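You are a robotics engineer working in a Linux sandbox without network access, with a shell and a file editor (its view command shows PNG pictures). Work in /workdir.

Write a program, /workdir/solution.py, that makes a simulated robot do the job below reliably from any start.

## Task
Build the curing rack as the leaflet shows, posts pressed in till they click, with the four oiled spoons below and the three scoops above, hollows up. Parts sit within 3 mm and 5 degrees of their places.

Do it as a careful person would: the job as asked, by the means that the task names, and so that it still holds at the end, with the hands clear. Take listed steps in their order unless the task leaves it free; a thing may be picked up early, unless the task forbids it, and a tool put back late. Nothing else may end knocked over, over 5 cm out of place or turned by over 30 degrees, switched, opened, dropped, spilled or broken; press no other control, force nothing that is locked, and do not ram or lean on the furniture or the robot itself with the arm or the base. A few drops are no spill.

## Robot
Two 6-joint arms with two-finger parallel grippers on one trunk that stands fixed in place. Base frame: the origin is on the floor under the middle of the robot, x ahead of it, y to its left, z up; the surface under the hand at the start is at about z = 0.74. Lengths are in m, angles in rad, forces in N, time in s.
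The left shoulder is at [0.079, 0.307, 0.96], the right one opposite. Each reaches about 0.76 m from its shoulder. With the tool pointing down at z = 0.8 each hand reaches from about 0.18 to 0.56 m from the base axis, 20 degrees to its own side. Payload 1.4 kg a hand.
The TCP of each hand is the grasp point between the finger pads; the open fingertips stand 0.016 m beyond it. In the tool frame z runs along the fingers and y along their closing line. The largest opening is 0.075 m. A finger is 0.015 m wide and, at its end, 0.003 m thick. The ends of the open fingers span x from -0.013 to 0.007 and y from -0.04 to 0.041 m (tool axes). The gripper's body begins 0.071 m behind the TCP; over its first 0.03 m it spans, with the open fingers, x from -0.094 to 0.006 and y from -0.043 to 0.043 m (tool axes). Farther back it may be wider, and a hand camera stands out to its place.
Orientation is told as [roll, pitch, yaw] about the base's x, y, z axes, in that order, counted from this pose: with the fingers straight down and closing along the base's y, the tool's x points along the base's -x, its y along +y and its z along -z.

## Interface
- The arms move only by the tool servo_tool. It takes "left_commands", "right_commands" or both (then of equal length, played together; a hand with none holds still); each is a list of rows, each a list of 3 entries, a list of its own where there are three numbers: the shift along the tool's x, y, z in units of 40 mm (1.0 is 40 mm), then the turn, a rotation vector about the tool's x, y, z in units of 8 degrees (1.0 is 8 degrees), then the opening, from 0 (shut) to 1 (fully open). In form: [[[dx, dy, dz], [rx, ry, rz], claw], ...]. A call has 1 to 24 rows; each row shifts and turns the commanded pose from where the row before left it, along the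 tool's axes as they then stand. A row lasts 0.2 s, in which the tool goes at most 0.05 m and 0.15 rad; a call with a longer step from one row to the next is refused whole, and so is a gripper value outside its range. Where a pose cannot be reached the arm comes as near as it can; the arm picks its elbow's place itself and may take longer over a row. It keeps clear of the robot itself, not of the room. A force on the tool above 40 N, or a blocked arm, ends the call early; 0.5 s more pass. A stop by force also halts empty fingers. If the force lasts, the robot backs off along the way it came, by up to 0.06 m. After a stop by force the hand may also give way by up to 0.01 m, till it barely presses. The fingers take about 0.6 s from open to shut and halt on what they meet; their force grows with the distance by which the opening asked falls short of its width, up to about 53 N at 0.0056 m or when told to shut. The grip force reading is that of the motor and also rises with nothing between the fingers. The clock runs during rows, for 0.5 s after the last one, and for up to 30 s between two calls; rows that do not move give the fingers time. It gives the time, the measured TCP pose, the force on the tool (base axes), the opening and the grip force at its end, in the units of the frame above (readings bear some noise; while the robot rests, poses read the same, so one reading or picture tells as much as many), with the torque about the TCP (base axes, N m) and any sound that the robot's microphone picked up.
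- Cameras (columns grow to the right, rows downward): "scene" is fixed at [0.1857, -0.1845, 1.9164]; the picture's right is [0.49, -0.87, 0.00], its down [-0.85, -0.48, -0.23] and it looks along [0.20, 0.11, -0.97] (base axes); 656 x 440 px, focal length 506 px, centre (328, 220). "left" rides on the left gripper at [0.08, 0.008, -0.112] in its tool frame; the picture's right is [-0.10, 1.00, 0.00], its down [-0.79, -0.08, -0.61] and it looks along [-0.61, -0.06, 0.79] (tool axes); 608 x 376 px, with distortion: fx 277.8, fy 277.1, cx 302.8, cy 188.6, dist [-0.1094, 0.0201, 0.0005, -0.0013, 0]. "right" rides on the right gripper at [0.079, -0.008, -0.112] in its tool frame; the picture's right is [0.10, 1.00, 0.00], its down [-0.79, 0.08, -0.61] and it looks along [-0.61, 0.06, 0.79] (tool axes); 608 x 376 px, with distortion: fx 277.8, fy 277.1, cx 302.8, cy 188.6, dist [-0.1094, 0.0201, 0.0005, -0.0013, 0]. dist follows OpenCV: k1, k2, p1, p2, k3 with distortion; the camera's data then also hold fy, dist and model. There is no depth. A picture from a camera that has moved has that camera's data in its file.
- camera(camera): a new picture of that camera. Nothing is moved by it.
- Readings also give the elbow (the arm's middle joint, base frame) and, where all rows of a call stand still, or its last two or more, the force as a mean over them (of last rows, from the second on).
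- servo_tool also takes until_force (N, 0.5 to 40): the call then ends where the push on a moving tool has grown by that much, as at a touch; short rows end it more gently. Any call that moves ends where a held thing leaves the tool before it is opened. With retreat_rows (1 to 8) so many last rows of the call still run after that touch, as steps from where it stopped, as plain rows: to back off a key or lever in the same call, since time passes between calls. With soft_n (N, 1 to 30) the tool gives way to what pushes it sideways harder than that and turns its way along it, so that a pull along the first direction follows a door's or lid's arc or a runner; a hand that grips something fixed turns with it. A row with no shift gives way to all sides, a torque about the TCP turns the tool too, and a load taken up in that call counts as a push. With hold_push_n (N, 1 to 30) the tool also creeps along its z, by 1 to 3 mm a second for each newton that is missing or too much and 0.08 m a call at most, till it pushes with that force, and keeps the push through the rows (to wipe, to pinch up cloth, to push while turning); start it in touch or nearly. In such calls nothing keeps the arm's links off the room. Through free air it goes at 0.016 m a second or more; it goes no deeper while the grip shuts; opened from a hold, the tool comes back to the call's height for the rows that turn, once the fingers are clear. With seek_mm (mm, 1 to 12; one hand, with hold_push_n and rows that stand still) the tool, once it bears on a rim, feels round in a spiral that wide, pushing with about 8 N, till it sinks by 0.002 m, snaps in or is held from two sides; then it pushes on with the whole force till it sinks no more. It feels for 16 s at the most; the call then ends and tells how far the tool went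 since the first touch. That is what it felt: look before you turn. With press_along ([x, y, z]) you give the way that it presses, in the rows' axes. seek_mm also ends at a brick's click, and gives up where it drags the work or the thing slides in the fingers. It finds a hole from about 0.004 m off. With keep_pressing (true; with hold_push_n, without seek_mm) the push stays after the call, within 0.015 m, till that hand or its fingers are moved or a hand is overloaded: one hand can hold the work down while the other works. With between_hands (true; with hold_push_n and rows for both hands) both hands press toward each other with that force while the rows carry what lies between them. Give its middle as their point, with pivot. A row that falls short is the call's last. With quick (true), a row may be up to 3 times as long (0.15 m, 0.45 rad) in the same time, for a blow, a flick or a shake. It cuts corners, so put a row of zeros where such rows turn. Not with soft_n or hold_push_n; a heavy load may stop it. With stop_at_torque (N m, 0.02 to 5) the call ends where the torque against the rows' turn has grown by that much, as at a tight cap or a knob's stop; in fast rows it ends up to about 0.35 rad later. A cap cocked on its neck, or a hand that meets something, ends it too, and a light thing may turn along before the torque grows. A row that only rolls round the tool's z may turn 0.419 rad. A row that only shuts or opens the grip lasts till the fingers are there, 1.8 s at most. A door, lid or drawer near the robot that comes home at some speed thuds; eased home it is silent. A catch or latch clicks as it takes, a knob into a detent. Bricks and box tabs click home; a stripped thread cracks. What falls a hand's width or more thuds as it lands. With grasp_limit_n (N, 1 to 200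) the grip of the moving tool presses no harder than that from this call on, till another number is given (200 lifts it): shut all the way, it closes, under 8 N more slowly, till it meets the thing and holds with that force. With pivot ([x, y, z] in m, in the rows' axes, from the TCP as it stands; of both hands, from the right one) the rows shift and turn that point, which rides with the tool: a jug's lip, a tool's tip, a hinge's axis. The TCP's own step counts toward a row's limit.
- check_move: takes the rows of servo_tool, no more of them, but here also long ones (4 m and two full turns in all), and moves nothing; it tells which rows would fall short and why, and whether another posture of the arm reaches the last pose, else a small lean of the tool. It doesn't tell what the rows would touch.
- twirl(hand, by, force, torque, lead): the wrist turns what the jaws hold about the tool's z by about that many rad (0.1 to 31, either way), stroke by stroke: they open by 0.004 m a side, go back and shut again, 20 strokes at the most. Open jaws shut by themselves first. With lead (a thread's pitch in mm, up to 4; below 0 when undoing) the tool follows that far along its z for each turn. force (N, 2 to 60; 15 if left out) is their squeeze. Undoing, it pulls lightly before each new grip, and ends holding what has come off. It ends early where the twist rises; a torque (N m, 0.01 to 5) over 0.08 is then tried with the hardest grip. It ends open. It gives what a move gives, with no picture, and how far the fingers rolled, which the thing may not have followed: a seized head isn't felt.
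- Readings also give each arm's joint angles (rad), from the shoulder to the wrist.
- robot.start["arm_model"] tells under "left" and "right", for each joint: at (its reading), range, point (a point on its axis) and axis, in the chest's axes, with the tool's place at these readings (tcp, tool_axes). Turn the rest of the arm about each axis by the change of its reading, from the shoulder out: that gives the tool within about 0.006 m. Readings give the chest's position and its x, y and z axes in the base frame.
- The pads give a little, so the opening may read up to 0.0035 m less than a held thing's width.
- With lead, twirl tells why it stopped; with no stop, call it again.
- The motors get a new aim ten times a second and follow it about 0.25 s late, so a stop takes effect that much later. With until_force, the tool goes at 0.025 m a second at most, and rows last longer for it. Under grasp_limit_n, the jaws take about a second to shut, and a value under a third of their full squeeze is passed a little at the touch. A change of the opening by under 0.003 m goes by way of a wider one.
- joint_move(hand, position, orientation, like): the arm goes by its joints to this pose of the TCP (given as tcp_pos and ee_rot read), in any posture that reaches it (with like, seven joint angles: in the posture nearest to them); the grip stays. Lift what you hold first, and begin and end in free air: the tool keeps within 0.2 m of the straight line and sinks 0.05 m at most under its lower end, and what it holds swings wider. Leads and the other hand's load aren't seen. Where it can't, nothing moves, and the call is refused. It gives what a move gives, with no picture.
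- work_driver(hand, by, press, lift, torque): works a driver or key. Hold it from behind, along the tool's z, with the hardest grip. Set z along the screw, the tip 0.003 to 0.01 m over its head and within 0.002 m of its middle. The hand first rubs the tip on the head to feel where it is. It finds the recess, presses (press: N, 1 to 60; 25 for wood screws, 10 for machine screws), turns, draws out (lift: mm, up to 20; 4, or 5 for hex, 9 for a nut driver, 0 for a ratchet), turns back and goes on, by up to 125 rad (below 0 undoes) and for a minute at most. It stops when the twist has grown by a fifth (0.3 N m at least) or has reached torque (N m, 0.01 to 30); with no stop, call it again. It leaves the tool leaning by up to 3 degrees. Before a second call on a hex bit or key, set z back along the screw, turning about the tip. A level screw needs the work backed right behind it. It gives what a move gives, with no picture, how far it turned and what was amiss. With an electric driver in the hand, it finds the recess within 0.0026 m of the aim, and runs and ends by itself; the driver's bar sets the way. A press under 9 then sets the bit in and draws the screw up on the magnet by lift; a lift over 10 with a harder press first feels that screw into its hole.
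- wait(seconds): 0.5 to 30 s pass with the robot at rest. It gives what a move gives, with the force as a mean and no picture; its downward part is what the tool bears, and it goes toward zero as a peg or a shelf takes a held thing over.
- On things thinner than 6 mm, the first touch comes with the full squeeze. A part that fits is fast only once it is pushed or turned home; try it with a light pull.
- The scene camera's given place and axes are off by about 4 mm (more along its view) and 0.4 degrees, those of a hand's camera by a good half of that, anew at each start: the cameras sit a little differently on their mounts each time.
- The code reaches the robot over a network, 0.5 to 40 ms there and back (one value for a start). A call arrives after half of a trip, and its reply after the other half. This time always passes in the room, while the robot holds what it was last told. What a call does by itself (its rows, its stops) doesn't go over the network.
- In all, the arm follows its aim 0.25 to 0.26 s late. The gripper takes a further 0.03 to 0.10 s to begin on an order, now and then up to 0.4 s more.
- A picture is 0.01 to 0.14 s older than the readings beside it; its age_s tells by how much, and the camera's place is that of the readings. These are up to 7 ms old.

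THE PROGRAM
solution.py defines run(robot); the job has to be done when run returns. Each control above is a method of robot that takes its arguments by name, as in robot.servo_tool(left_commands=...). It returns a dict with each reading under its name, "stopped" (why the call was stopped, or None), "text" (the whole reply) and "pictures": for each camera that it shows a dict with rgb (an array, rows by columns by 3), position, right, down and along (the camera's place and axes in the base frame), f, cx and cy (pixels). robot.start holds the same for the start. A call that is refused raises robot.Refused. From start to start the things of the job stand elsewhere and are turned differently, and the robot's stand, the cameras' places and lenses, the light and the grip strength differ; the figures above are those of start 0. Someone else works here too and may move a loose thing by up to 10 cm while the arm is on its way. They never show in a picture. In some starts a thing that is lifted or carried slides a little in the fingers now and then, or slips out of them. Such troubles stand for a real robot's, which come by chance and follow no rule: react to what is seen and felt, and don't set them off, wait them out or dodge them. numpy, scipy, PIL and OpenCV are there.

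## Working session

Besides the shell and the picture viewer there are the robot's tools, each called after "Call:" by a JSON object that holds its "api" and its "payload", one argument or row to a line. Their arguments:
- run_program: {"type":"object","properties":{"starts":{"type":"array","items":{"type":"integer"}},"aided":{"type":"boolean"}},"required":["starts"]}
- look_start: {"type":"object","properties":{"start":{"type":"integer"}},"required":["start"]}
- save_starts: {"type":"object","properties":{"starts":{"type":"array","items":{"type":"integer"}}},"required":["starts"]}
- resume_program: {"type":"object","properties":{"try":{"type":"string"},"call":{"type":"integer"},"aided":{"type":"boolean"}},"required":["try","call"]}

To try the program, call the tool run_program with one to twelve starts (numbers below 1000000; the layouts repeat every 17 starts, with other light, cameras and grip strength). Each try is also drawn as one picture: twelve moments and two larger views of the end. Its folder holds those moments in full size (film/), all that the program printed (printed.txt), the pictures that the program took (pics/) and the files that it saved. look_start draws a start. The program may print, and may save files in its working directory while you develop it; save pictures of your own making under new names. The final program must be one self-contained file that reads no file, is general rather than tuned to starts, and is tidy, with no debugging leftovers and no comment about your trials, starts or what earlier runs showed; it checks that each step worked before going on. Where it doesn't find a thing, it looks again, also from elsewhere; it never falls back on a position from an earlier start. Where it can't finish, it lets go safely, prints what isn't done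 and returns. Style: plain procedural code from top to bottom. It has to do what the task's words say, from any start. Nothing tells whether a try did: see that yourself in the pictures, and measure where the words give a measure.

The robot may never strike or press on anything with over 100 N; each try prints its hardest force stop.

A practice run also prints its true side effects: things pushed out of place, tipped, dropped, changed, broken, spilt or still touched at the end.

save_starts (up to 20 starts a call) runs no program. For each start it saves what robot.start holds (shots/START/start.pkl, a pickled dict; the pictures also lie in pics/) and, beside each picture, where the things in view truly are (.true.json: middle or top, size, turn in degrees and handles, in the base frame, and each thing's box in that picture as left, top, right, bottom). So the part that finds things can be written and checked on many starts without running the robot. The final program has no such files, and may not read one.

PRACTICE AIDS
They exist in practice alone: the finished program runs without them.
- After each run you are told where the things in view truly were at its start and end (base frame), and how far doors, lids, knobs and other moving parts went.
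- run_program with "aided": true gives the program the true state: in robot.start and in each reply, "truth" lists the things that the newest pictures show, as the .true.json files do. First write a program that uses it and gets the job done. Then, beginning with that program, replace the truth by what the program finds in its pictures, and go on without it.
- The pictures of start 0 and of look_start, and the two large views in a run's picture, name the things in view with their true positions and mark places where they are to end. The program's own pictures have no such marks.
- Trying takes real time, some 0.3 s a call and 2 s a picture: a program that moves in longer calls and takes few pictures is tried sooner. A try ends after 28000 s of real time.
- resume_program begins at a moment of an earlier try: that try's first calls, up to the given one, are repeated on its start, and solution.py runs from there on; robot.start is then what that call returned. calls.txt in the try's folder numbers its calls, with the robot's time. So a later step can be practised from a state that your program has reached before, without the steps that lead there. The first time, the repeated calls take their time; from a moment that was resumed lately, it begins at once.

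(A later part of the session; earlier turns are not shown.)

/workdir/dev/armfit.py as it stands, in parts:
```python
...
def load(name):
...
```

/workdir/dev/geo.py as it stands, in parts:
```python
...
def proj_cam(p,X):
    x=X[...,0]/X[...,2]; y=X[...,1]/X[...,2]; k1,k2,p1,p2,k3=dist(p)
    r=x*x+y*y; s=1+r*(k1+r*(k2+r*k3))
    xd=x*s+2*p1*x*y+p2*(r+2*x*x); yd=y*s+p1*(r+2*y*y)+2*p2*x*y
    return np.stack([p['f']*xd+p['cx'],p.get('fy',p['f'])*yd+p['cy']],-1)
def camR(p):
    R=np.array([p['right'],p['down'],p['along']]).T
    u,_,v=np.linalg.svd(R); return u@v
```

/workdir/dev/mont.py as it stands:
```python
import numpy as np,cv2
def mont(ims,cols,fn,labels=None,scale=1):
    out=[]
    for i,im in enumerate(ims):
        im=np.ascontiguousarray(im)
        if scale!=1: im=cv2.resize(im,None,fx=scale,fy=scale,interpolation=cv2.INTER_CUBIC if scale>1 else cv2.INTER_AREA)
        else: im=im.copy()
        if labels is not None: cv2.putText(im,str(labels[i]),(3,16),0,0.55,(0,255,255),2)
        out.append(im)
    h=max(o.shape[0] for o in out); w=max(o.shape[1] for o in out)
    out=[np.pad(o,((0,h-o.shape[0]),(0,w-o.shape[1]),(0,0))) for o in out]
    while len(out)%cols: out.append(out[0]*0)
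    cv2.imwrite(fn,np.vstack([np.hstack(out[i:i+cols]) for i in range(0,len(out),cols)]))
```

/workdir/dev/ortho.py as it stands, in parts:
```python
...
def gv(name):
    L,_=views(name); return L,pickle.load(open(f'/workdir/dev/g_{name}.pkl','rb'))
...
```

View /workdir/v/a.png

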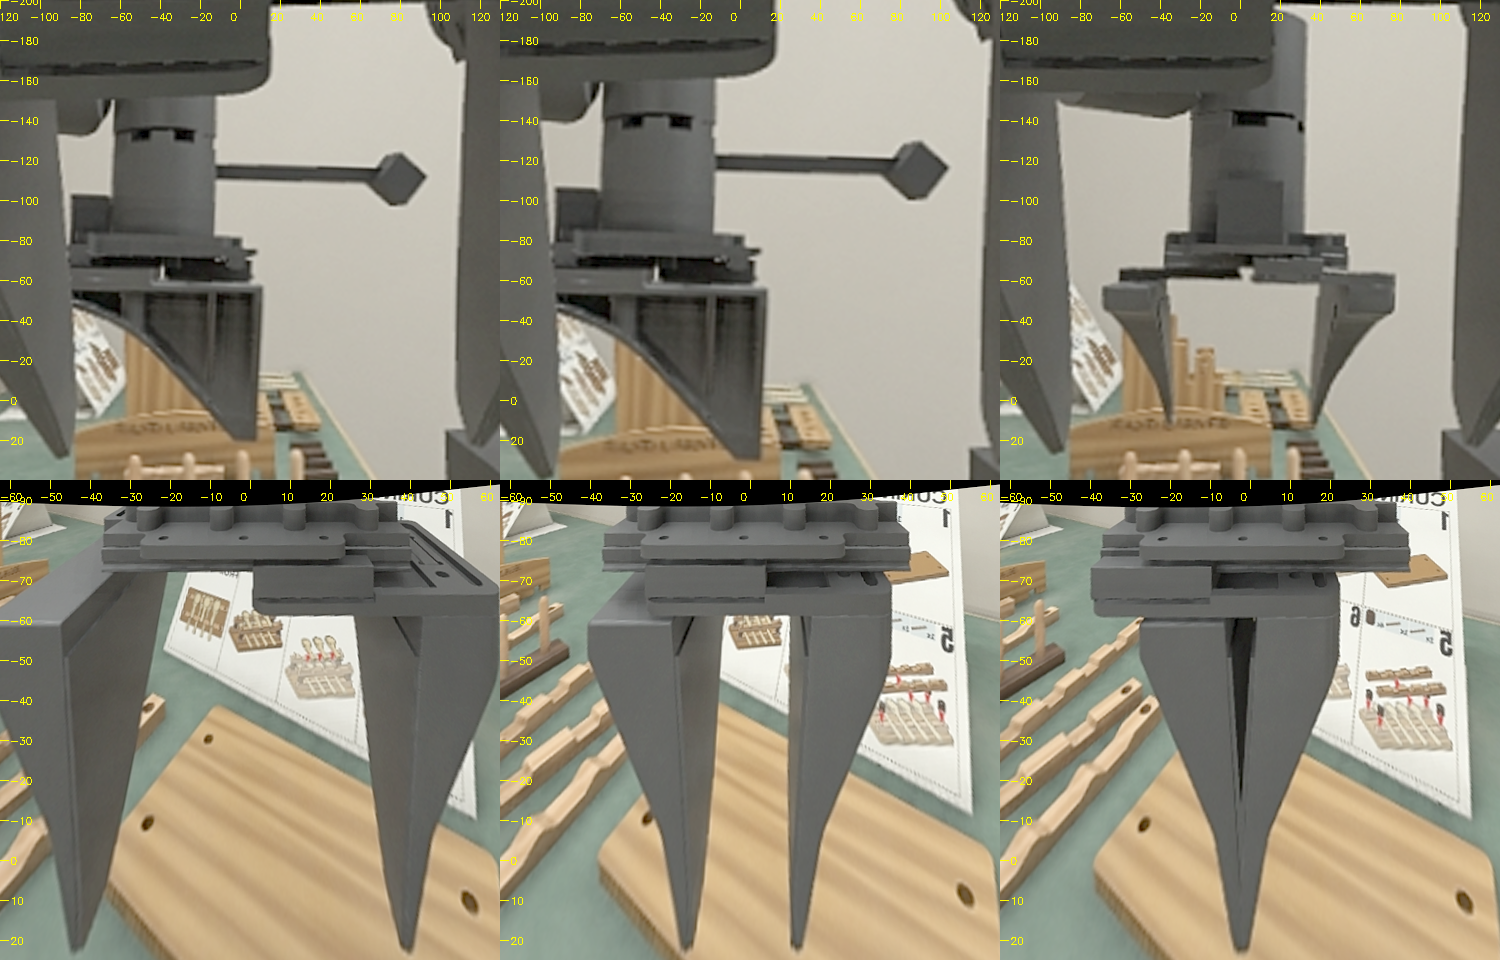

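```bash
cd /workdir/dev
cat > t6.py <<'EOF'
from t2 import *
import json
def samp(p,X):
    uv=proj_cam(p,(np.array(X)-p['position'])@camR(p)); return np.median([p['rgb'][int(round(v)),int(round(u))] for u,v in uv if 0<u<p['rgb'].shape[1]-1 and 0<v<p['rgb'].shape[0]-1] or [[0,0,0]],axis=0)
for i in list(range(0,17)):
    s=pickle.load(open(f'/workdir/shots/{i}/start.pkl','rb')); o=f'{i:2d}'
    for c in ['left','right','scene']:
        p=s['pictures'][c]; im=p['rgb'].astype(float)
        g=np.median(im[320:360,220:390].reshape(-1,3),0) if c!='scene' else np.ones(3)
        w=im/g; m=(w[...,1]>1.15*w[...,0])&(w[...,1]>1.0*w[...,2])&(im[...,1]>40)
        t=np.median(im[m],0); lp=cv2.GaussianBlur(im,(0,0),1.5); 
        o+=f' | g {g[1]:3.0f} {np.log(g[0]/g[1]):5.2f} {np.log(g[2]/g[1]):5.2f} t {t[1]:3.0f} {np.log(t[0]/t[1]):5.2f} {np.log(t[2]/t[1]):5.2f} n {1.48*np.median(np.abs(im-lp)[m]):.1f}'
    print(o)
for run in ['005_start1','005_start18']:
  L,S=gv(run); print(run,pickle.load(open(f'/workdir/runs/{run}/log.pkl','rb'))[0]['pic']['position'])
  for h in SIDE:
    o=[]
    for l in L:
        if l['cam']!=h: continue
        im=l['pic']['rgb'].astype(float); g=np.median(im[320:360,220:390].reshape(-1,3),0); w=im/g; m=(w[...,1]>1.15*w[...,0])&(w[...,1]>1.0*w[...,2])&(im[...,1]>40); t=np.median(im[m],0); o.append([g[1],t[1],100*np.log(t[0]/t[1]),100*np.log(t[2]/t[1])])
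    print(h,np.percentile(o,[0,50,100],axis=0).T.ravel())
EOF
python3 t6.py
```

```text
 0 | g  51  0.00  0.08 t 113 -0.18 -0.03 n 1.0 | g  59  0.00  0.02 t 124 -0.19 -0.10 n 1.0 | g   1  0.00  0.00 t 113 -0.16 -0.06 n 1.2
 1 | g  54  0.00 -0.06 t 109 -0.18 -0.14 n 1.1 | g  59  0.03 -0.07 t 120 -0.15 -0.15 n 1.1 | g   1  0.00  0.00 t 115 -0.16 -0.15 n 1.3
 2 | g  44  0.04 -0.02 t 103 -0.15 -0.13 n 0.9 | g  48  0.02  0.00 t 107 -0.17 -0.13 n 1.0 | g   1  0.00  0.00 t 117 -0.17 -0.12 n 1.3
 3 | g  49  0.08 -0.06 t 114 -0.10 -0.16 n 1.2 | g  50  0.06 -0.03 t 128 -0.15 -0.15 n 1.1 | g   1  0.00  0.00 t 101 -0.16 -0.17 n 1.0
 4 | g  47  0.02 -0.02 t 131 -0.15 -0.14 n 1.1 | g  42  0.07 -0.05 t 119 -0.13 -0.17 n 1.0 | g   1  0.00  0.00 t 124 -0.20 -0.15 n 1.5
 5 | g  52  0.02 -0.04 t 116 -0.16 -0.13 n 1.0 | g  51  0.00  0.02 t 116 -0.18 -0.10 n 1.0 | g   1  0.00  0.00 t 122 -0.18 -0.10 n 1.4
 6 | g  54  0.02 -0.08 t 131 -0.17 -0.16 n 1.0 | g  59  0.00 -0.07 t 144 -0.19 -0.15 n 1.2 | g   1  0.00  0.00 t 119 -0.14 -0.23 n 1.7
 7 | g  55  0.04  0.00 t 117 -0.16 -0.12 n 1.0 | g  55  0.00  0.02 t 121 -0.19 -0.10 n 1.0 | g   1  0.00  0.00 t 138 -0.19 -0.10 n 1.9
 8 | g  70  0.07 -0.06 t 155 -0.10 -0.14 n 1.2 | g  57  0.05 -0.07 t 129 -0.13 -0.17 n 1.0 | g   1  0.00  0.00 t 129 -0.14 -0.18 n 1.1
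 9 | g  43  0.02 -0.02 t 135 -0.15 -0.14 n 1.0 | g  49  0.02 -0.04 t 142 -0.15 -0.14 n 1.0 | g   1  0.00  0.00 t 130 -0.19 -0.11 n 1.5
10 | g  54  0.00  0.02 t 116 -0.19 -0.09 n 1.0 | g  56  0.02  0.02 t 127 -0.18 -0.11 n 1.2 | g   1  0.00  0.00 t 107 -0.16 -0.11 n 1.4
11 | g  40  0.07 -0.05 t 114 -0.14 -0.15 n 1.1 | g  39  0.00 -0.03 t 112 -0.19 -0.12 n 1.0 | g   1  0.00  0.00 t  98 -0.22 -0.11 n 1.2
12 | g  39  0.00 -0.03 t 101 -0.17 -0.13 n 1.1 | g  41  0.02 -0.05 t 114 -0.16 -0.16 n 1.1 | g   1  0.00  0.00 t 114 -0.18 -0.12 n 1.5
13 | g  48 -0.06  0.08 t 121 -0.22 -0.05 n 0.9 | g  57  0.02  0.00 t 138 -0.17 -0.12 n 1.0 | g   1  0.00  0.00 t 129 -0.17 -0.09 n 1.3
14 | g  38  0.03  0.00 t 104 -0.17 -0.11 n 0.9 | g  42 -0.02  0.05 t 117 -0.21 -0.07 n 1.1 | g   1  0.00  0.00 t  91 -0.18 -0.12 n 1.2
15 | g  49  0.02  0.00 t 106 -0.17 -0.10 n 0.9 | g  44 -0.02  0.00 t 109 -0.21 -0.11 n 0.9 | g   1  0.00  0.00 t  99 -0.16 -0.13 n 1.4
16 | g  57  0.02  0.07 t 123 -0.18 -0.07 n 1.0 | g  61  0.03  0.03 t 155 -0.16 -0.06 n 1.0 | g   1  0.00  0.00 t 126 -0.17 -0.07 n 1.5
005_start1 [ 0.07 -0.07  1.96]
left [ 32.    48.    66.    96.   108.   121.   -20.07 -18.42 -16.99 -17.63 -14.98 -13.35]
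right [ 34.    48.    66.    96.   113.   126.   -16.8  -15.42 -12.58 -17.52 -16.46 -14.49]
005_start18 [0.01 1.01 1.08]
left [ 38.    54.    77.    96.   123.   144.   -18.92 -17.76 -16.35 -14.81 -12.7  -10.89]
right [ 38.    50.    63.   102.   116.   137.   -34.69 -32.75 -30.93  -9.53  -8.18  -6.58]
```

```bash
cd /workdir; ls; ls dev runs; cat dev/kin.py dev/lib0.py dev/geo.py dev/mont.py
```

```text
dev
pics
runs
shots
solution.py
start0
v
dev:
D_005_start1.pkl
D_005_start10.pkl
D_005_start18.pkl
D_005_start3.pkl
__pycache__
armfit.py
bf.pkl
bfit.py
g_005_start1.pkl
g_005_start10.pkl
g_005_start18.pkl
g_005_start3.pkl
gauge.py
geo.py
kin.py
lib0.py
mont.py
ortho.py
sfm.py
sfm_005_start1.pkl
sfm_005_start10.pkl
sfm_005_start18.pkl
sfm_005_start3.pkl
t1.py
t2.py
t3.py
t4.py
t5.py
t6.py

runs:
002_start1
003_start1
004_start1
004_start18
005_start1
005_start10
005_start18
005_start3
import numpy as np
from scipy.spatial.transform import Rotation as Rot
R0=np.diag([-1.,1,-1])
SIDE={'left':1,'right':-1}
LO=np.array([-2.583,-1.535,0.035,-1.535,-1.535,-2.059]); HI=np.array([3.019,2.059,3.054,1.535,1.535,2.059])
def rx(a): c,s=np.cos(a),np.sin(a); return np.array([[1,0,0],[0,c,-s],[0,s,c]])
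def ry(a): c,s=np.cos(a),np.sin(a); return np.array([[c,0,s],[0,1,0],[-s,0,c]])
def rz(a): c,s=np.cos(a),np.sin(a); return np.array([[c,-s,0],[s,c,0],[0,0,1]])
def rpy(r): return Rot.from_euler('xyz',r).as_matrix()@R0
def ori(yaw,tilt=0,roll=0): return Rot.from_euler('ZYX',[yaw,-tilt,roll],degrees=True).as_matrix()@R0
LINK=np.array([[.02,0,0],[0,0,.264],[-.06,0,.245],[0,0,.074],[0,0,0],[.044,0,.1663]])
def chain(h,q):
    "q: unsigned angles (same sense for both arms)"
    p=np.array([.06,.3*SIDE[h],.96]);R=np.eye(3);P=[];A=[];Rs=[]
    for i,(f,ax) in enumerate(zip((rz,ry,ry,ry,rx,rz),(2,1,1,1,0,2))):
        P.append(p);A.append(R[:,ax]);R=R@f(q[i]);Rs.append(R);p=p+R@LINK[i]
    return p,R,np.array(P),np.array(A),Rs
def qread(h,j):
    s=-SIDE[h]; return np.array([s*j[0],j[1],j[3],j[4],s*(j[5]-np.pi/2),s*j[6]])
def ik(h,p,R):
    W=p-R@LINK[5]-np.array([.06,.3*SIDE[h],.96])
    q1=np.arctan2(W[1],W[0]); M=rz(-q1)@R; z=M[:,2]
    q6=-np.arcsin(z[1]); th=np.arctan2(z[0],z[2])%(2*np.pi)
    N=(ry(th)@rx(q6)).T@M; q7=np.arctan2(N[1,0],N[0,0])
    r=np.hypot(W[0],W[1])-.02-.074*np.sin(th); hh=W[2]-.074*np.cos(th)
    a,b=.264,np.hypot(.06,.245); d=np.hypot(r,hh)
    c=(d*d-a*a-b*b)/(2*a*b)
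    if abs(c)>1: return None
    e=np.arccos(c); q2=np.arctan2(r,hh)-np.arctan2(b*np.sin(e),a+b*c); q4=e+np.arctan2(.06,.245)
    return np.array([q1,q2,q4,th-q2-q4,q6,q7])
def ok(q,m=0.06): return q is not None and (q>LO+m).all() and (q<HI-m).all() and q[2]>0.5
import numpy as np, pickle, time, os
from kin import *
class Bot:
    def __init__(s,robot):
        s.r=robot; s.last=robot.start; s.claw={'left':1,'right':1}; s.log=[]; s.moves=[]
        s.cmd={h:s.pose(h) for h in SIDE}
    def pose(s,h): return np.array(s.last[h+'_tcp_pos']),rpy(s.last[h+'_ee_rot'])
    def rows(s,h,p,R,v=0.04,w=0.13,claw=None):
        p0,Rc=s.cmd[h]
        qa=ik(h,p0,Rc);qb=ik(h,p,R)
        if claw is not None: s.claw[h]=claw
        way=[(p,R)]
        if qa is not None and qb is not None and np.abs(qa-qb).max()>0.25:
            way=[chain(h,qa+(qb-qa)*t)[:2] for t in np.linspace(0,1,int(np.abs(qa-qb).max()/0.11)+2)[1:]]
        out=[]
        for p,R in way:
            rv=Rot.from_matrix(Rc.T@R).as_rotvec()
            n=int(max(1,np.ceil(np.linalg.norm(p-p0)/v),np.ceil(np.linalg.norm(rv)/w)))
            for i in range(n):
                d=Rc.T@(p-p0)/n
                out.append([list(map(float,d/0.04)),list(map(float,rv/n/np.radians(8))),s.claw[h]])
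                Rc=Rc@Rot.from_rotvec(rv/n).as_matrix()
            p0=p
        s.cmd[h]=(p,R)
        return out
    def go(s,h,p,R,v=0.04,claw=None,hold=0,quiet=True,**kw):
        p=np.array(p,float)
        rows=s.rows(h,p,R,v,claw=claw)+[[[0,0,0],[0,0,0],s.claw[h]]]*hold
        for i in range(0,len(rows),24):
            s.last=s.r.servo_tool(**{h+'_commands':rows[i:i+24]},**kw)
            if s.last['stopped']: print('STOP',s.last['stopped']); s.cmd[h]=s.pose(h); break
        p1,R1=s.pose(h)
        s.moves.append((h,p,R,{k:v for k,v in s.last.items() if k not in('pictures','text','truth')}))
        if not quiet: print(h,s.last['time'],'err',np.round((p1-p)*1000,1),np.round(Rot.from_matrix(R1@R.T).as_rotvec(degrees=True),1),'F',s.last[h+'_wrist_force'],s.last[h+'_gripper_width'],s.last[h+'_grasp_force'])
    def pic(s,c,tag=''):
        r=s.r.camera(camera=c); p=r['pictures'][c]
        s.log.append(dict(cam=c,tag=tag,pic=p,read={k:v for k,v in s.last.items() if k not in('pictures','text','truth')},truth=r.get('truth'),cmd=dict(s.cmd)))
        return p
    def save(s): pickle.dump(s.log,open('log.pkl','wb')); pickle.dump(s.moves,open('moves.pkl','wb'))
import numpy as np,cv2
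def Kof(p): return np.array([[p['f'],0,p['cx']],[0,p.get('fy',p['f']),p['cy']],[0,0,1.]])
def dist(p): return np.array(p.get('dist',np.zeros(5)),float)
def undist(p,uv): return cv2.undistortPoints(np.array(uv,float).reshape(-1,1,2),Kof(p),dist(p)).reshape(-1,2)
def proj_cam(p,X):
    x=X[...,0]/X[...,2]; y=X[...,1]/X[...,2]; k1,k2,p1,p2,k3=dist(p)
    r=x*x+y*y; s=1+r*(k1+r*(k2+r*k3))
    xd=x*s+2*p1*x*y+p2*(r+2*x*x); yd=y*s+p1*(r+2*y*y)+2*p2*x*y
    return np.stack([p['f']*xd+p['cx'],p.get('fy',p['f'])*yd+p['cy']],-1)
def camR(p):
    R=np.array([p['right'],p['down'],p['along']]).T
    u,_,v=np.linalg.svd(R); return u@v
import numpy as np,cv2
def mont(ims,cols,fn,labels=None,scale=1):
    out=[]
    for i,im in enumerate(ims):
        im=np.ascontiguousarray(im)
        if scale!=1: im=cv2.resize(im,None,fx=scale,fy=scale,interpolation=cv2.INTER_CUBIC if scale>1 else cv2.INTER_AREA)
        else: im=im.copy()
        if labels is not None: cv2.putText(im,str(labels[i]),(3,16),0,0.55,(0,255,255),2)
        out.append(im)
    h=max(o.shape[0] for o in out); w=max(o.shape[1] for o in out)
    out=[np.pad(o,((0,h-o.shape[0]),(0,w-o.shape[1]),(0,0))) for o in out]
    while len(out)%cols: out.append(out[0]*0)
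    cv2.imwrite(fn,np.vstack([np.hstack(out[i:i+cols]) for i in range(0,len(out),cols)]))
```

```bash
cd /workdir; cat solution.py; cat dev/armfit.py; cat dev/ortho.py; cat shots/0/*.true.json | head -150
```

```text
import sys; sys.path.insert(0,'/workdir/dev')
from lib0 import *
def run(robot):
    b=Bot(robot)
    tr=robot.start['truth']
    B=np.array([t for t in tr if t['name']=='drip board'][0]['centre'])
    rng=np.random.default_rng(int(robot.start['pictures']['scene']['rgb'].sum())%1000)
    park={h:(np.array([0.28,0.42*SIDE[h],1.0]),ori(10*SIDE[h],10)) for h in SIDE}
    for h in SIDE: b.go(h,*park[h])
    b.pic('scene','start')
    for h in SIDE:
        s=SIDE[h]; poses=[]
        while len(poses)<44:
            p=np.array([rng.uniform(.25,B[0]+.04),rng.uniform(-.12,.5)*s,rng.uniform(.885,.98)])
            R=ori(rng.uniform(-120,80)*s,rng.uniform(-20,35),rng.uniform(-15,15))
            q=ik(h,p,R)
            if not ok(q,.1): continue
            pts=p+np.array([[.11,0,-.112],[-.1,.06,-.07],[-.1,-.06,-.07]])@R.T
            if pts[:,2].min()<.9 or pts[:,0].max()>B[0]+.13 or pts[:,0].min()<.2 or pts[:,1].min()<-.58: continue
            c=p+R@[.08,0,-.112]; d=R@[-.45,0,.9]; g=c+d*(c[2]-.75)/-d[2]
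            if not(.28<g[0]<.65 and -.2<g[1]*s<.5): continue
            poses.append((q,p,R))
        q0=ik(h,*b.cmd[h])
        while poses:
            k=np.argmin([np.abs((x[0]-q0)*[2,2,2,1,1,1]).max() for x in poses]); q0,p,R=poses.pop(k)
            b.go(h,p,R,hold=2); b.pic(h,'cal')
        b.go(h,[.3,.1*s,1.0],ori(-30*s,0),hold=2)
        for c in [1,.75,.5,.3,.15,0]:
            b.go(h,*b.cmd[h],claw=c,hold=3); b.pic(h,'claw')
        b.go(h,*park[h],claw=1)
    b.go('left',[.36,.14,1.0],ori(-90,45),hold=2)
    for yaw,z in [(0,.95),(90,.95),(-50,.95)]:
        b.go('right',[.36,-.14,z],ori(yaw,0),hold=2); b.pic('left','other'); b.pic('scene','other')
    b.save()
import numpy as np,pickle,sys
from geo import *; from kin import *
from scipy.optimize import least_squares
np.set_printoptions(precision=2,suppress=True,linewidth=200)
MASS=np.array([0.15,1.47,0.98,0.46,0.35,0.75]); COM=np.array([[0,0,0],[0,0,.13],[-.05,0,.12],[0,0,.05],[0,0,.02],[0,0,.06]])
def torque(h,q):
    p,R,P,A,Rs=chain(h,q); c=P+np.einsum('nij,nj->ni',np.array(Rs),COM)
    return np.array([A[i]@np.cross(c[i:]-P[i],[0,0,-9.81]).T@MASS[i:] for i in range(6)])
def load(name):
    L=[l for l in pickle.load(open(f'/workdir/runs/{name}/log.pkl','rb')) if l['tag']=='cal']
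    S=pickle.load(open(f'sfm_{name}.pkl','rb')); X=S['X']
    rng=np.random.default_rng(0)
    Cs=S['C'];Rs=S['R']
    D=[]
    for l,R,C,nb in zip(L,Rs,Cs,S['nobs']):
        h=l['cam']; p=np.array(l['read'][h+'_tcp_pos']);Rt=rpy(l['read'][h+'_ee_rot']); Rc=camR(l['pic'])
        D.append(dict(h=h,p=p,Rt=Rt,mR=Rt.T@Rc,mp=Rt.T@(l['pic']['position']-p),R=R,C=C,q=qread(h,l['read'][h+'_joint angles']),n=nb,qc=ik(h,*l['cmd'][h]),l=l))
    for h in SIDE:
        E=[d for d in D if d['h']==h]; mR=Rot.from_matrix([d['mR'] for d in E]); mp=np.array([d['mp'] for d in E])
        for d in E:
            # pose of the tool as the camera's data tell it (finer than the readings)
            d['mR']=mR.mean().as_matrix(); d['mp']=mp.mean(0); d['Rt']=camR(d['l']['pic'])@d['mR'].T; d['p']=d['l']['pic']['position']-d['Rt']@d['mp']
            d['qi']=ik(h,d['p'],d['Rt']); d['tau']=torque(h,d['qi'])
        for a,b in zip(E[:-1],E[1:]): b['dq']=b['q']-a['q']
        E[0]['dq']=np.zeros(6)
    return D

def model(d,x,opt):
    q=d['qi']+x[0:6]
    if 'c' in opt: q=q+x[6:12]*d['tau']
    if 'b' in opt: q=q+x[12:18]*np.tanh(d['tau']/.05)
    if 'd' in opt: q=q+x[18:24]*np.tanh(d['dq']/.02)
    if 'g' in opt: q=q+x[24:30]*(d['qi']-[0,.5,1.3,1,0,0])
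    if 's' in opt: q=q+x[42:48]*np.sin(2*d['qi'])+x[48:54]*np.cos(2*d['qi'])
    p,R=chain(d['h'],q)[:2]
    if 'B' in opt:
        Q=Rot.from_rotvec(x[36:39]).as_matrix(); o=np.array([.06,.3*SIDE[d['h']],.9]); p=Q@(p-o)+o+x[39:42]; R=Q@R
    return R@Rot.from_rotvec(x[30:33]).as_matrix()@d['mR'],p+R@(d['mp']+x[33:36])
SIG=np.r_[[.03]*6,[.01]*3,[.03]*3,[.01]*6,[.01]*6,[.02]*6,[.005]*3,[.002]*3,[.01]*3,[.003]*3,[.01]*12]; NP=len(SIG)
def fit(D,opt):
    D=[d for d in D if d['n']>50]
    def res(x,raw=False):
        g=x[2*NP:]; Q=Rot.from_rotvec(g[:3]).as_matrix(); o=np.array([.4,0,.9]); out=[]
        for d in D:
            R,C=model(d,x[:NP] if d['h']=='left' else x[NP:2*NP],opt)
            E=Q@d['R']@R.T
            out.append(np.r_[(Q@(d['C']-o)*(1+g[6])+o+g[3:6]-C)/.0007,np.array([E[2,1]-E[1,2],E[0,2]-E[2,0],E[1,0]-E[0,1]])/2/.002])
        out=np.array(out)
        if raw: return out*np.r_[[.7]*3,[np.degrees(.002)]*3]
        return np.r_[out.ravel(),x[:2*NP]/np.r_[SIG,SIG],g/.05]
    x=np.zeros(2*NP+7)
    for it in range(3):
        r=res(x); J=np.array([(res(x+1e-6*e)-r)/1e-6 for e in np.eye(len(x))]).T if it==0 else J
        w=np.ones(len(r)); 
        if it: w[:6*len(D)]=1/np.sqrt(1+(r[:6*len(D)]/3)**2)
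        x=x-np.linalg.lstsq(J*w[:,None],r*w,rcond=None)[0]
    return x,res(x,True),D
if __name__=='__main__':
  for name in ['005_start1','005_start18','005_start3','005_start10']:
    D=load(name); pickle.dump([{k:v for k,v in d.items() if k!='l'} for d in D],open(f'D_{name}.pkl','wb'))
    for opt in ['','c','cb','cd','cg','cB','cs']:
        x,r,_=fit(D,opt); print(name,opt,np.sqrt((r**2).mean(0)))
from gauge import *
def gv(name):
    L,_=views(name); return L,pickle.load(open(f'/workdir/dev/g_{name}.pkl','rb'))
def planeview(L,S,o,u,v,nu,nv,res,pref,top=3,hand=None):
    "picture of the plane through o spanned by u (right), v (down), from the views that look most nearly along pref"
    a,b=np.meshgrid(np.arange(nu)*res,np.arange(nv)*res); X=np.array(o)+a[...,None]*np.array(u)+b[...,None]*np.array(v)
    acc=np.zeros((nv,nu,3));W=np.zeros((nv,nu))
    for l,R,C,n in zip(L,S['R'],S['C'],S['nobs']):
        if n<40 or (hand and l['cam']!=hand): continue
        e=X-C; Y=e@R; d=np.linalg.norm(e,axis=2); Y[...,2]=np.maximum(Y[...,2],.01); ok=(np.abs(Y[...,0]/Y[...,2])<1.3)&(np.abs(Y[...,1]/Y[...,2])<.85)
        uv=proj_cam(l['pic'],Y).astype('f4'); uv[~ok]=-9
        m=cv2.remap(S['masks'][l['cam']],uv[...,0],uv[...,1],cv2.INTER_LINEAR)==255
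        w=m*np.exp(top*10*((e/d[...,None])@pref-1))/d**4
        acc+=w[...,None]*cv2.remap(l['pic']['rgb'],uv[...,0],uv[...,1],cv2.INTER_CUBIC);W+=w
    return (acc/(W[...,None]+1e-200)).astype('u1')[:,:,::-1].copy()
if __name__=='__main__':
    L,S=gv('005_start1')
    im=planeview(L,S,[.8,.62,.758],[0,-1,0],[-1,0,0],1300,650,.001,np.array([0,0,-1.]))
    for y in range(600,-680,-100): cv2.putText(im,str(y),(620-y,12),0,.4,(0,255,255)); cv2.line(im,(620-y,0),(620-y,20),(0,255,255))
    for x in range(200,800,100): cv2.putText(im,str(x),(0,800-x),0,.4,(0,255,255)); cv2.line(im,(0,800-x),(20,800-x),(0,255,255))
    cv2.imwrite('/workdir/v/a.png',im)
    X=S['X']; k=(X[:,0]>.53)&(X[:,2]>.77)&(np.abs(X[:,1])<.2)
    r=least_squares(lambda a:X[k,0]-a[0]-a[1]*X[k,1]-a[2]*(X[k,2]-.74),[.6,0,.5],loss='cauchy',f_scale=.001); print(r.x*1000,np.degrees(np.arctan(r.x[2])),np.median(abs(r.fun)))cat: 'shots/0/*.true.json': No such file or directory
```

```bash
cd /workdir; ls shots/0 shots/0/pics; cat shots/0/pics/*scene*.true.json | head -c 3000; ls runs/005_start1 runs/005_start1/film; cat dev/gauge.py
```

```text
shots/0:
pics
start.pkl

shots/0/pics:
000_left.json
000_left.png
000_left.true.json
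000_right.json
000_right.png
000_right.true.json
000_scene.json
000_scene.png
000_scene.true.json
{"time_s": 0.0, "things": [{"name": "drip board", "centre": [0.487, -0.06, 0.749], "size": [0.284, 0.15, 0.018], "yaw": -93.0, "tilt": 0, "foot_top_z": [0.74, 0.758], "box": [278, 145, 410, 256]}, {"name": "spacer", "centre": [0.269, -0.098, 0.753], "size": [0.024, 0.024, 0.026], "yaw": 81.0, "tilt": 0, "foot_top_z": [0.74, 0.766], "box": [306, 281, 317, 293]}, {"name": "spacer", "centre": [0.599, 0.026, 0.753], "size": [0.024, 0.024, 0.026], "yaw": -175.0, "tilt": 0, "foot_top_z": [0.74, 0.766], "box": [331, 138, 341, 151]}, {"name": "spacer", "centre": [0.264, -0.38, 0.753], "size": [0.024, 0.024, 0.026], "yaw": -153.0, "tilt": 0, "foot_top_z": [0.74, 0.766], "box": [420, 347, 426, 358]}, {"name": "spacer", "centre": [0.362, 0.068, 0.753], "size": [0.024, 0.024, 0.026], "yaw": 31.0, "tilt": 0, "foot_top_z": [0.74, 0.766], "box": [265, 211, 277, 223]}, {"name": "spoon handle comb", "centre": [0.426, -0.603, 0.751], "size": [0.275, 0.022, 0.022], "yaw": 179.0, "tilt": 0, "foot_top_z": [0.74, 0.762], "box": [508, 283, 572, 397]}, {"name": "spoon bowl comb", "centre": [0.323, -0.102, 0.751], "size": [0.275, 0.022, 0.022], "yaw": 87.0, "tilt": 0, "foot_top_z": [0.74, 0.762], "box": [273, 232, 378, 304]}, {"name": "oiled spoon", "centre": [0.372, 0.439, 0.746], "size": [0.172, 0.04, 0.012], "yaw": -3.0, "tilt": 0, "foot_top_z": [0.74, 0.752], "box": [121, 113, 169, 170]}, {"name": "oiled spoon", "centre": [0.381, 0.303, 0.76], "size": [0.172, 0.04, 0.012], "yaw": 30.0, "tilt": 0, "foot_top_z": [0.754, 0.766], "box": [184, 129, 201, 197]}, {"name": "oiled spoon", "centre": [0.387, 0.214, 0.76], "size": [0.172, 0.04, 0.012], "yaw": 9.0, "tilt": 0, "foot_top_z": [0.754, 0.766], "box":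 [207, 146, 243, 211]}, {"name": "oiled spoon", "centre": [0.369, 0.127, 0.759], "size": [0.172, 0.04, 0.012], "yaw": -1.0, "tilt": 4, "foot_top_z": [0.747, 0.772], "box": [229, 172, 274, 233]}, {"name": "scoop handle comb", "centre": [0.521, -0.305, 0.751], "size": [0.275, 0.022, 0.022], "yaw": -13.0, "tilt": 0, "foot_top_z": [0.74, 0.762], "box": [447, 193, 484, 238]}, {"name": "scoop bowl comb", "centre": [0.434, -0.406, 0.751], "size": [0.275, 0.022, 0.022], "yaw": 0.0, "tilt": 0, "foot_top_z": [0.74, 0.762], "box": [432, 237, 495, 347]}, {"name": "oiled scoop", "centre": [0.616, 0.366, 0.764], "size": [0.114, 0.049, 0.02], "yaw": 22.0, "tilt": 0, "foot_top_z": [0.754, 0.774], "box": [214, 51, 234, 95]}, {"name": "oiled scoop", "centre": [0.676, 0.237, 0.76], "size": [0.114, 0.049, 0.02], "yaw": 177.0, "tilt": 11, "foot_top_z": [0.739, 0.781], "box": [261, 63, 293, 94]}, {"name": "oiled scoop", "centre": [0.611, 0.161, 0.764], "size": [0.114, 0.049, 0.02], "yaw": -5.0, "tilt": 0, "foot_top_z": [0.754, 0.774], "box": [276, 92, 309, 133]}]}runs/005_start1:
calls.txt
film
film.png
log.pkl
moves.pkl
pics
printed.txt
solution.py

runs/005_start1/film:
00_0s.png
01_15s.png
02_36s.png
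03_63s.png
04_81s.png
05_101s.png
06_122s.png
07_146s.png
08_173s.png
09_220s.png
10_252s.png
11_261s.png
import numpy as np,pickle,cv2
from geo import *; from kin import *
from scipy.optimize import least_squares
np.set_printoptions(precision=2,suppress=True,linewidth=200)
def views(name):
    L=[l for l in pickle.load(open(f'/workdir/runs/{name}/log.pkl','rb')) if l['tag']=='cal']
    S=pickle.load(open(f'/workdir/dev/sfm_{name}.pkl','rb'))
    return L,S
if __name__=='__main__':
  for name in ['005_start1','005_start18','005_start3','005_start10']:
    L,S=views(name); t=[t for t in L[0]['truth'] if t['name']=='drip board'][0]
    Hm=np.array([[a*.122,b*.039,.009] for a in(1,-1) for b in(1,-1)])@rz(np.radians(t['yaw'])).T+t['centre']; H=Hm.copy()
    for rad in(22,10,7):
      for k in range(4):
        A=[];B=[]
        for l,R,C in zip(L,S['R'],S['C']):
            Y=(H[k]-C)@R
            if Y[2]<.05 or abs(Y[0]/Y[2])>1.1 or abs(Y[1]/Y[2])>.7: continue
            u,v=proj_cam(l['pic'],Y); r=rad+10; u0,v0=int(u),int(v)
            if u0<r or v0<r or u0>607-r or v0>375-r: continue
            w=cv2.GaussianBlur(l['pic']['rgb'][v0-r:v0+r+1,u0-r:u0+r+1,0],(0,0),.7); m=(w<0.68*np.percentile(w,60)).astype('u1')
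            n,lab,st,ce=cv2.connectedComponentsWithStats(m)
            for i in range(1,n):
                if st[i,0]>0 and st[i,1]>0 and st[i,0]+st[i,2]<2*r and st[i,1]+st[i,3]<2*r and st[i,4]>25 and np.hypot(*(ce[i]-r))<rad:
                    d=R@np.append(undist(l['pic'],ce[i]+[u0-r,v0-r])[0],1); A.append(d/np.linalg.norm(d));B.append(C)
        A=np.array(A);B=np.array(B)
        r=least_squares(lambda x:np.cross(x-B,A).ravel(),H[k],loss='cauchy',f_scale=.0005 if rad<20 else .002); H[k]=r.x
    a=H-H.mean(0);b=Hm-Hm.mean(0); Q=Rot.align_vectors(b,a)[0]; s=np.sqrt((b*b).sum()/(a*a).sum())
    print(name,s,Q.as_rotvec(degrees=True),((s*Q.apply(a)-b)*1e3).ravel())
    rv=Q.as_rotvec(); Q=Rot.from_rotvec([rv[0],rv[1],0]).as_matrix()
    S['R']=Q@S['R']; S['C']=s*(S['C']-H.mean(0))@Q.T+Hm.mean(0); S['X']=s*(S['X']-H.mean(0))@Q.T+Hm.mean(0)
    pickle.dump(S,open(f'g_{name}.pkl','wb'))
```

View /workdir/start0/pics/000_scene.png

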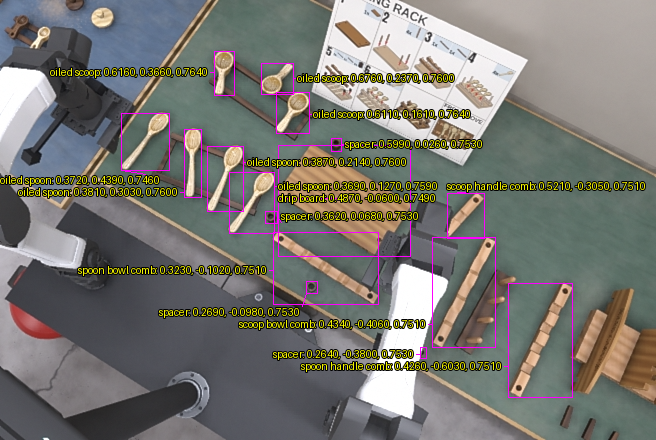

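```bash
cd /workdir/dev; ls ../v | head -50; cat > t7.py <<'E'
import pickle,numpy as np,cv2
from mont import mont
L=pickle.load(open('/workdir/runs/005_start1/log.pkl','rb'))
C=[l for l in L if l['tag']=='cal']
mont([C[i]['pic']['rgb'][:,:,::-1] for i in (3,15,30,48,60,75)],2,'/workdir/v/a.png')
E
python t7.py
cat > t8.py <<'E'
import json,numpy as np,cv2,glob
from mont import mont
ims=[]
for s in range(17):
    im=np.full((330,720,3),255,'u1'); T={}
    for f in glob.glob(f'/workdir/shots/{s}/pics/*.true.json'):
        for t in json.load(open(f))['things']: T[(t['name'],tuple(t['centre']))]=t
    P=lambda x,y:(int(380-y*480),int(400-x*480))
    for sy in(.3,-.3):
        cv2.circle(im,P(.06,sy),int(.48*480),(200,200,200)); cv2.circle(im,P(.06,sy),int(.667*480),(230,200,200))
    for t in T.values():
        a=np.radians(t['yaw']); R=np.array([[np.cos(a),-np.sin(a)],[np.sin(a),np.cos(a)]]); c=np.array(t['centre'][:2]); h=np.array(t['size'][:2])/2
        pts=[P(*(c+R@(h*k))) for k in([1,1],[1,-1],[-1,-1],[-1,1])]
        col={'spoon bowl comb':(0,0,255),'spoon handle comb':(0,150,255),'scoop bowl comb':(255,0,0),'scoop handle comb':(255,150,0)}.get(t['name'],(0,0,0))
        cv2.polylines(im,[np.array(pts)],True,col)
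        if 'oiled' in t['name']: cv2.circle(im,P(*(c+R@[h[0]-.025,0])),7,(0,180,0),-1); cv2.putText(im,str(t['tilt']) if t['tilt'] else '',P(*c),0,.5,(255,0,255),2)
    ims.append(im)
mont(ims[:9],3,'/workdir/v/b.png',list(range(9)),.85);mont(ims[9:],3,'/workdir/v/c.png',list(range(9,17)),.85)
E
python t8.py
```

```text
004_start1.png
004_start18.png
a.png
b.png
m0.png
m1.png
m2.png
```

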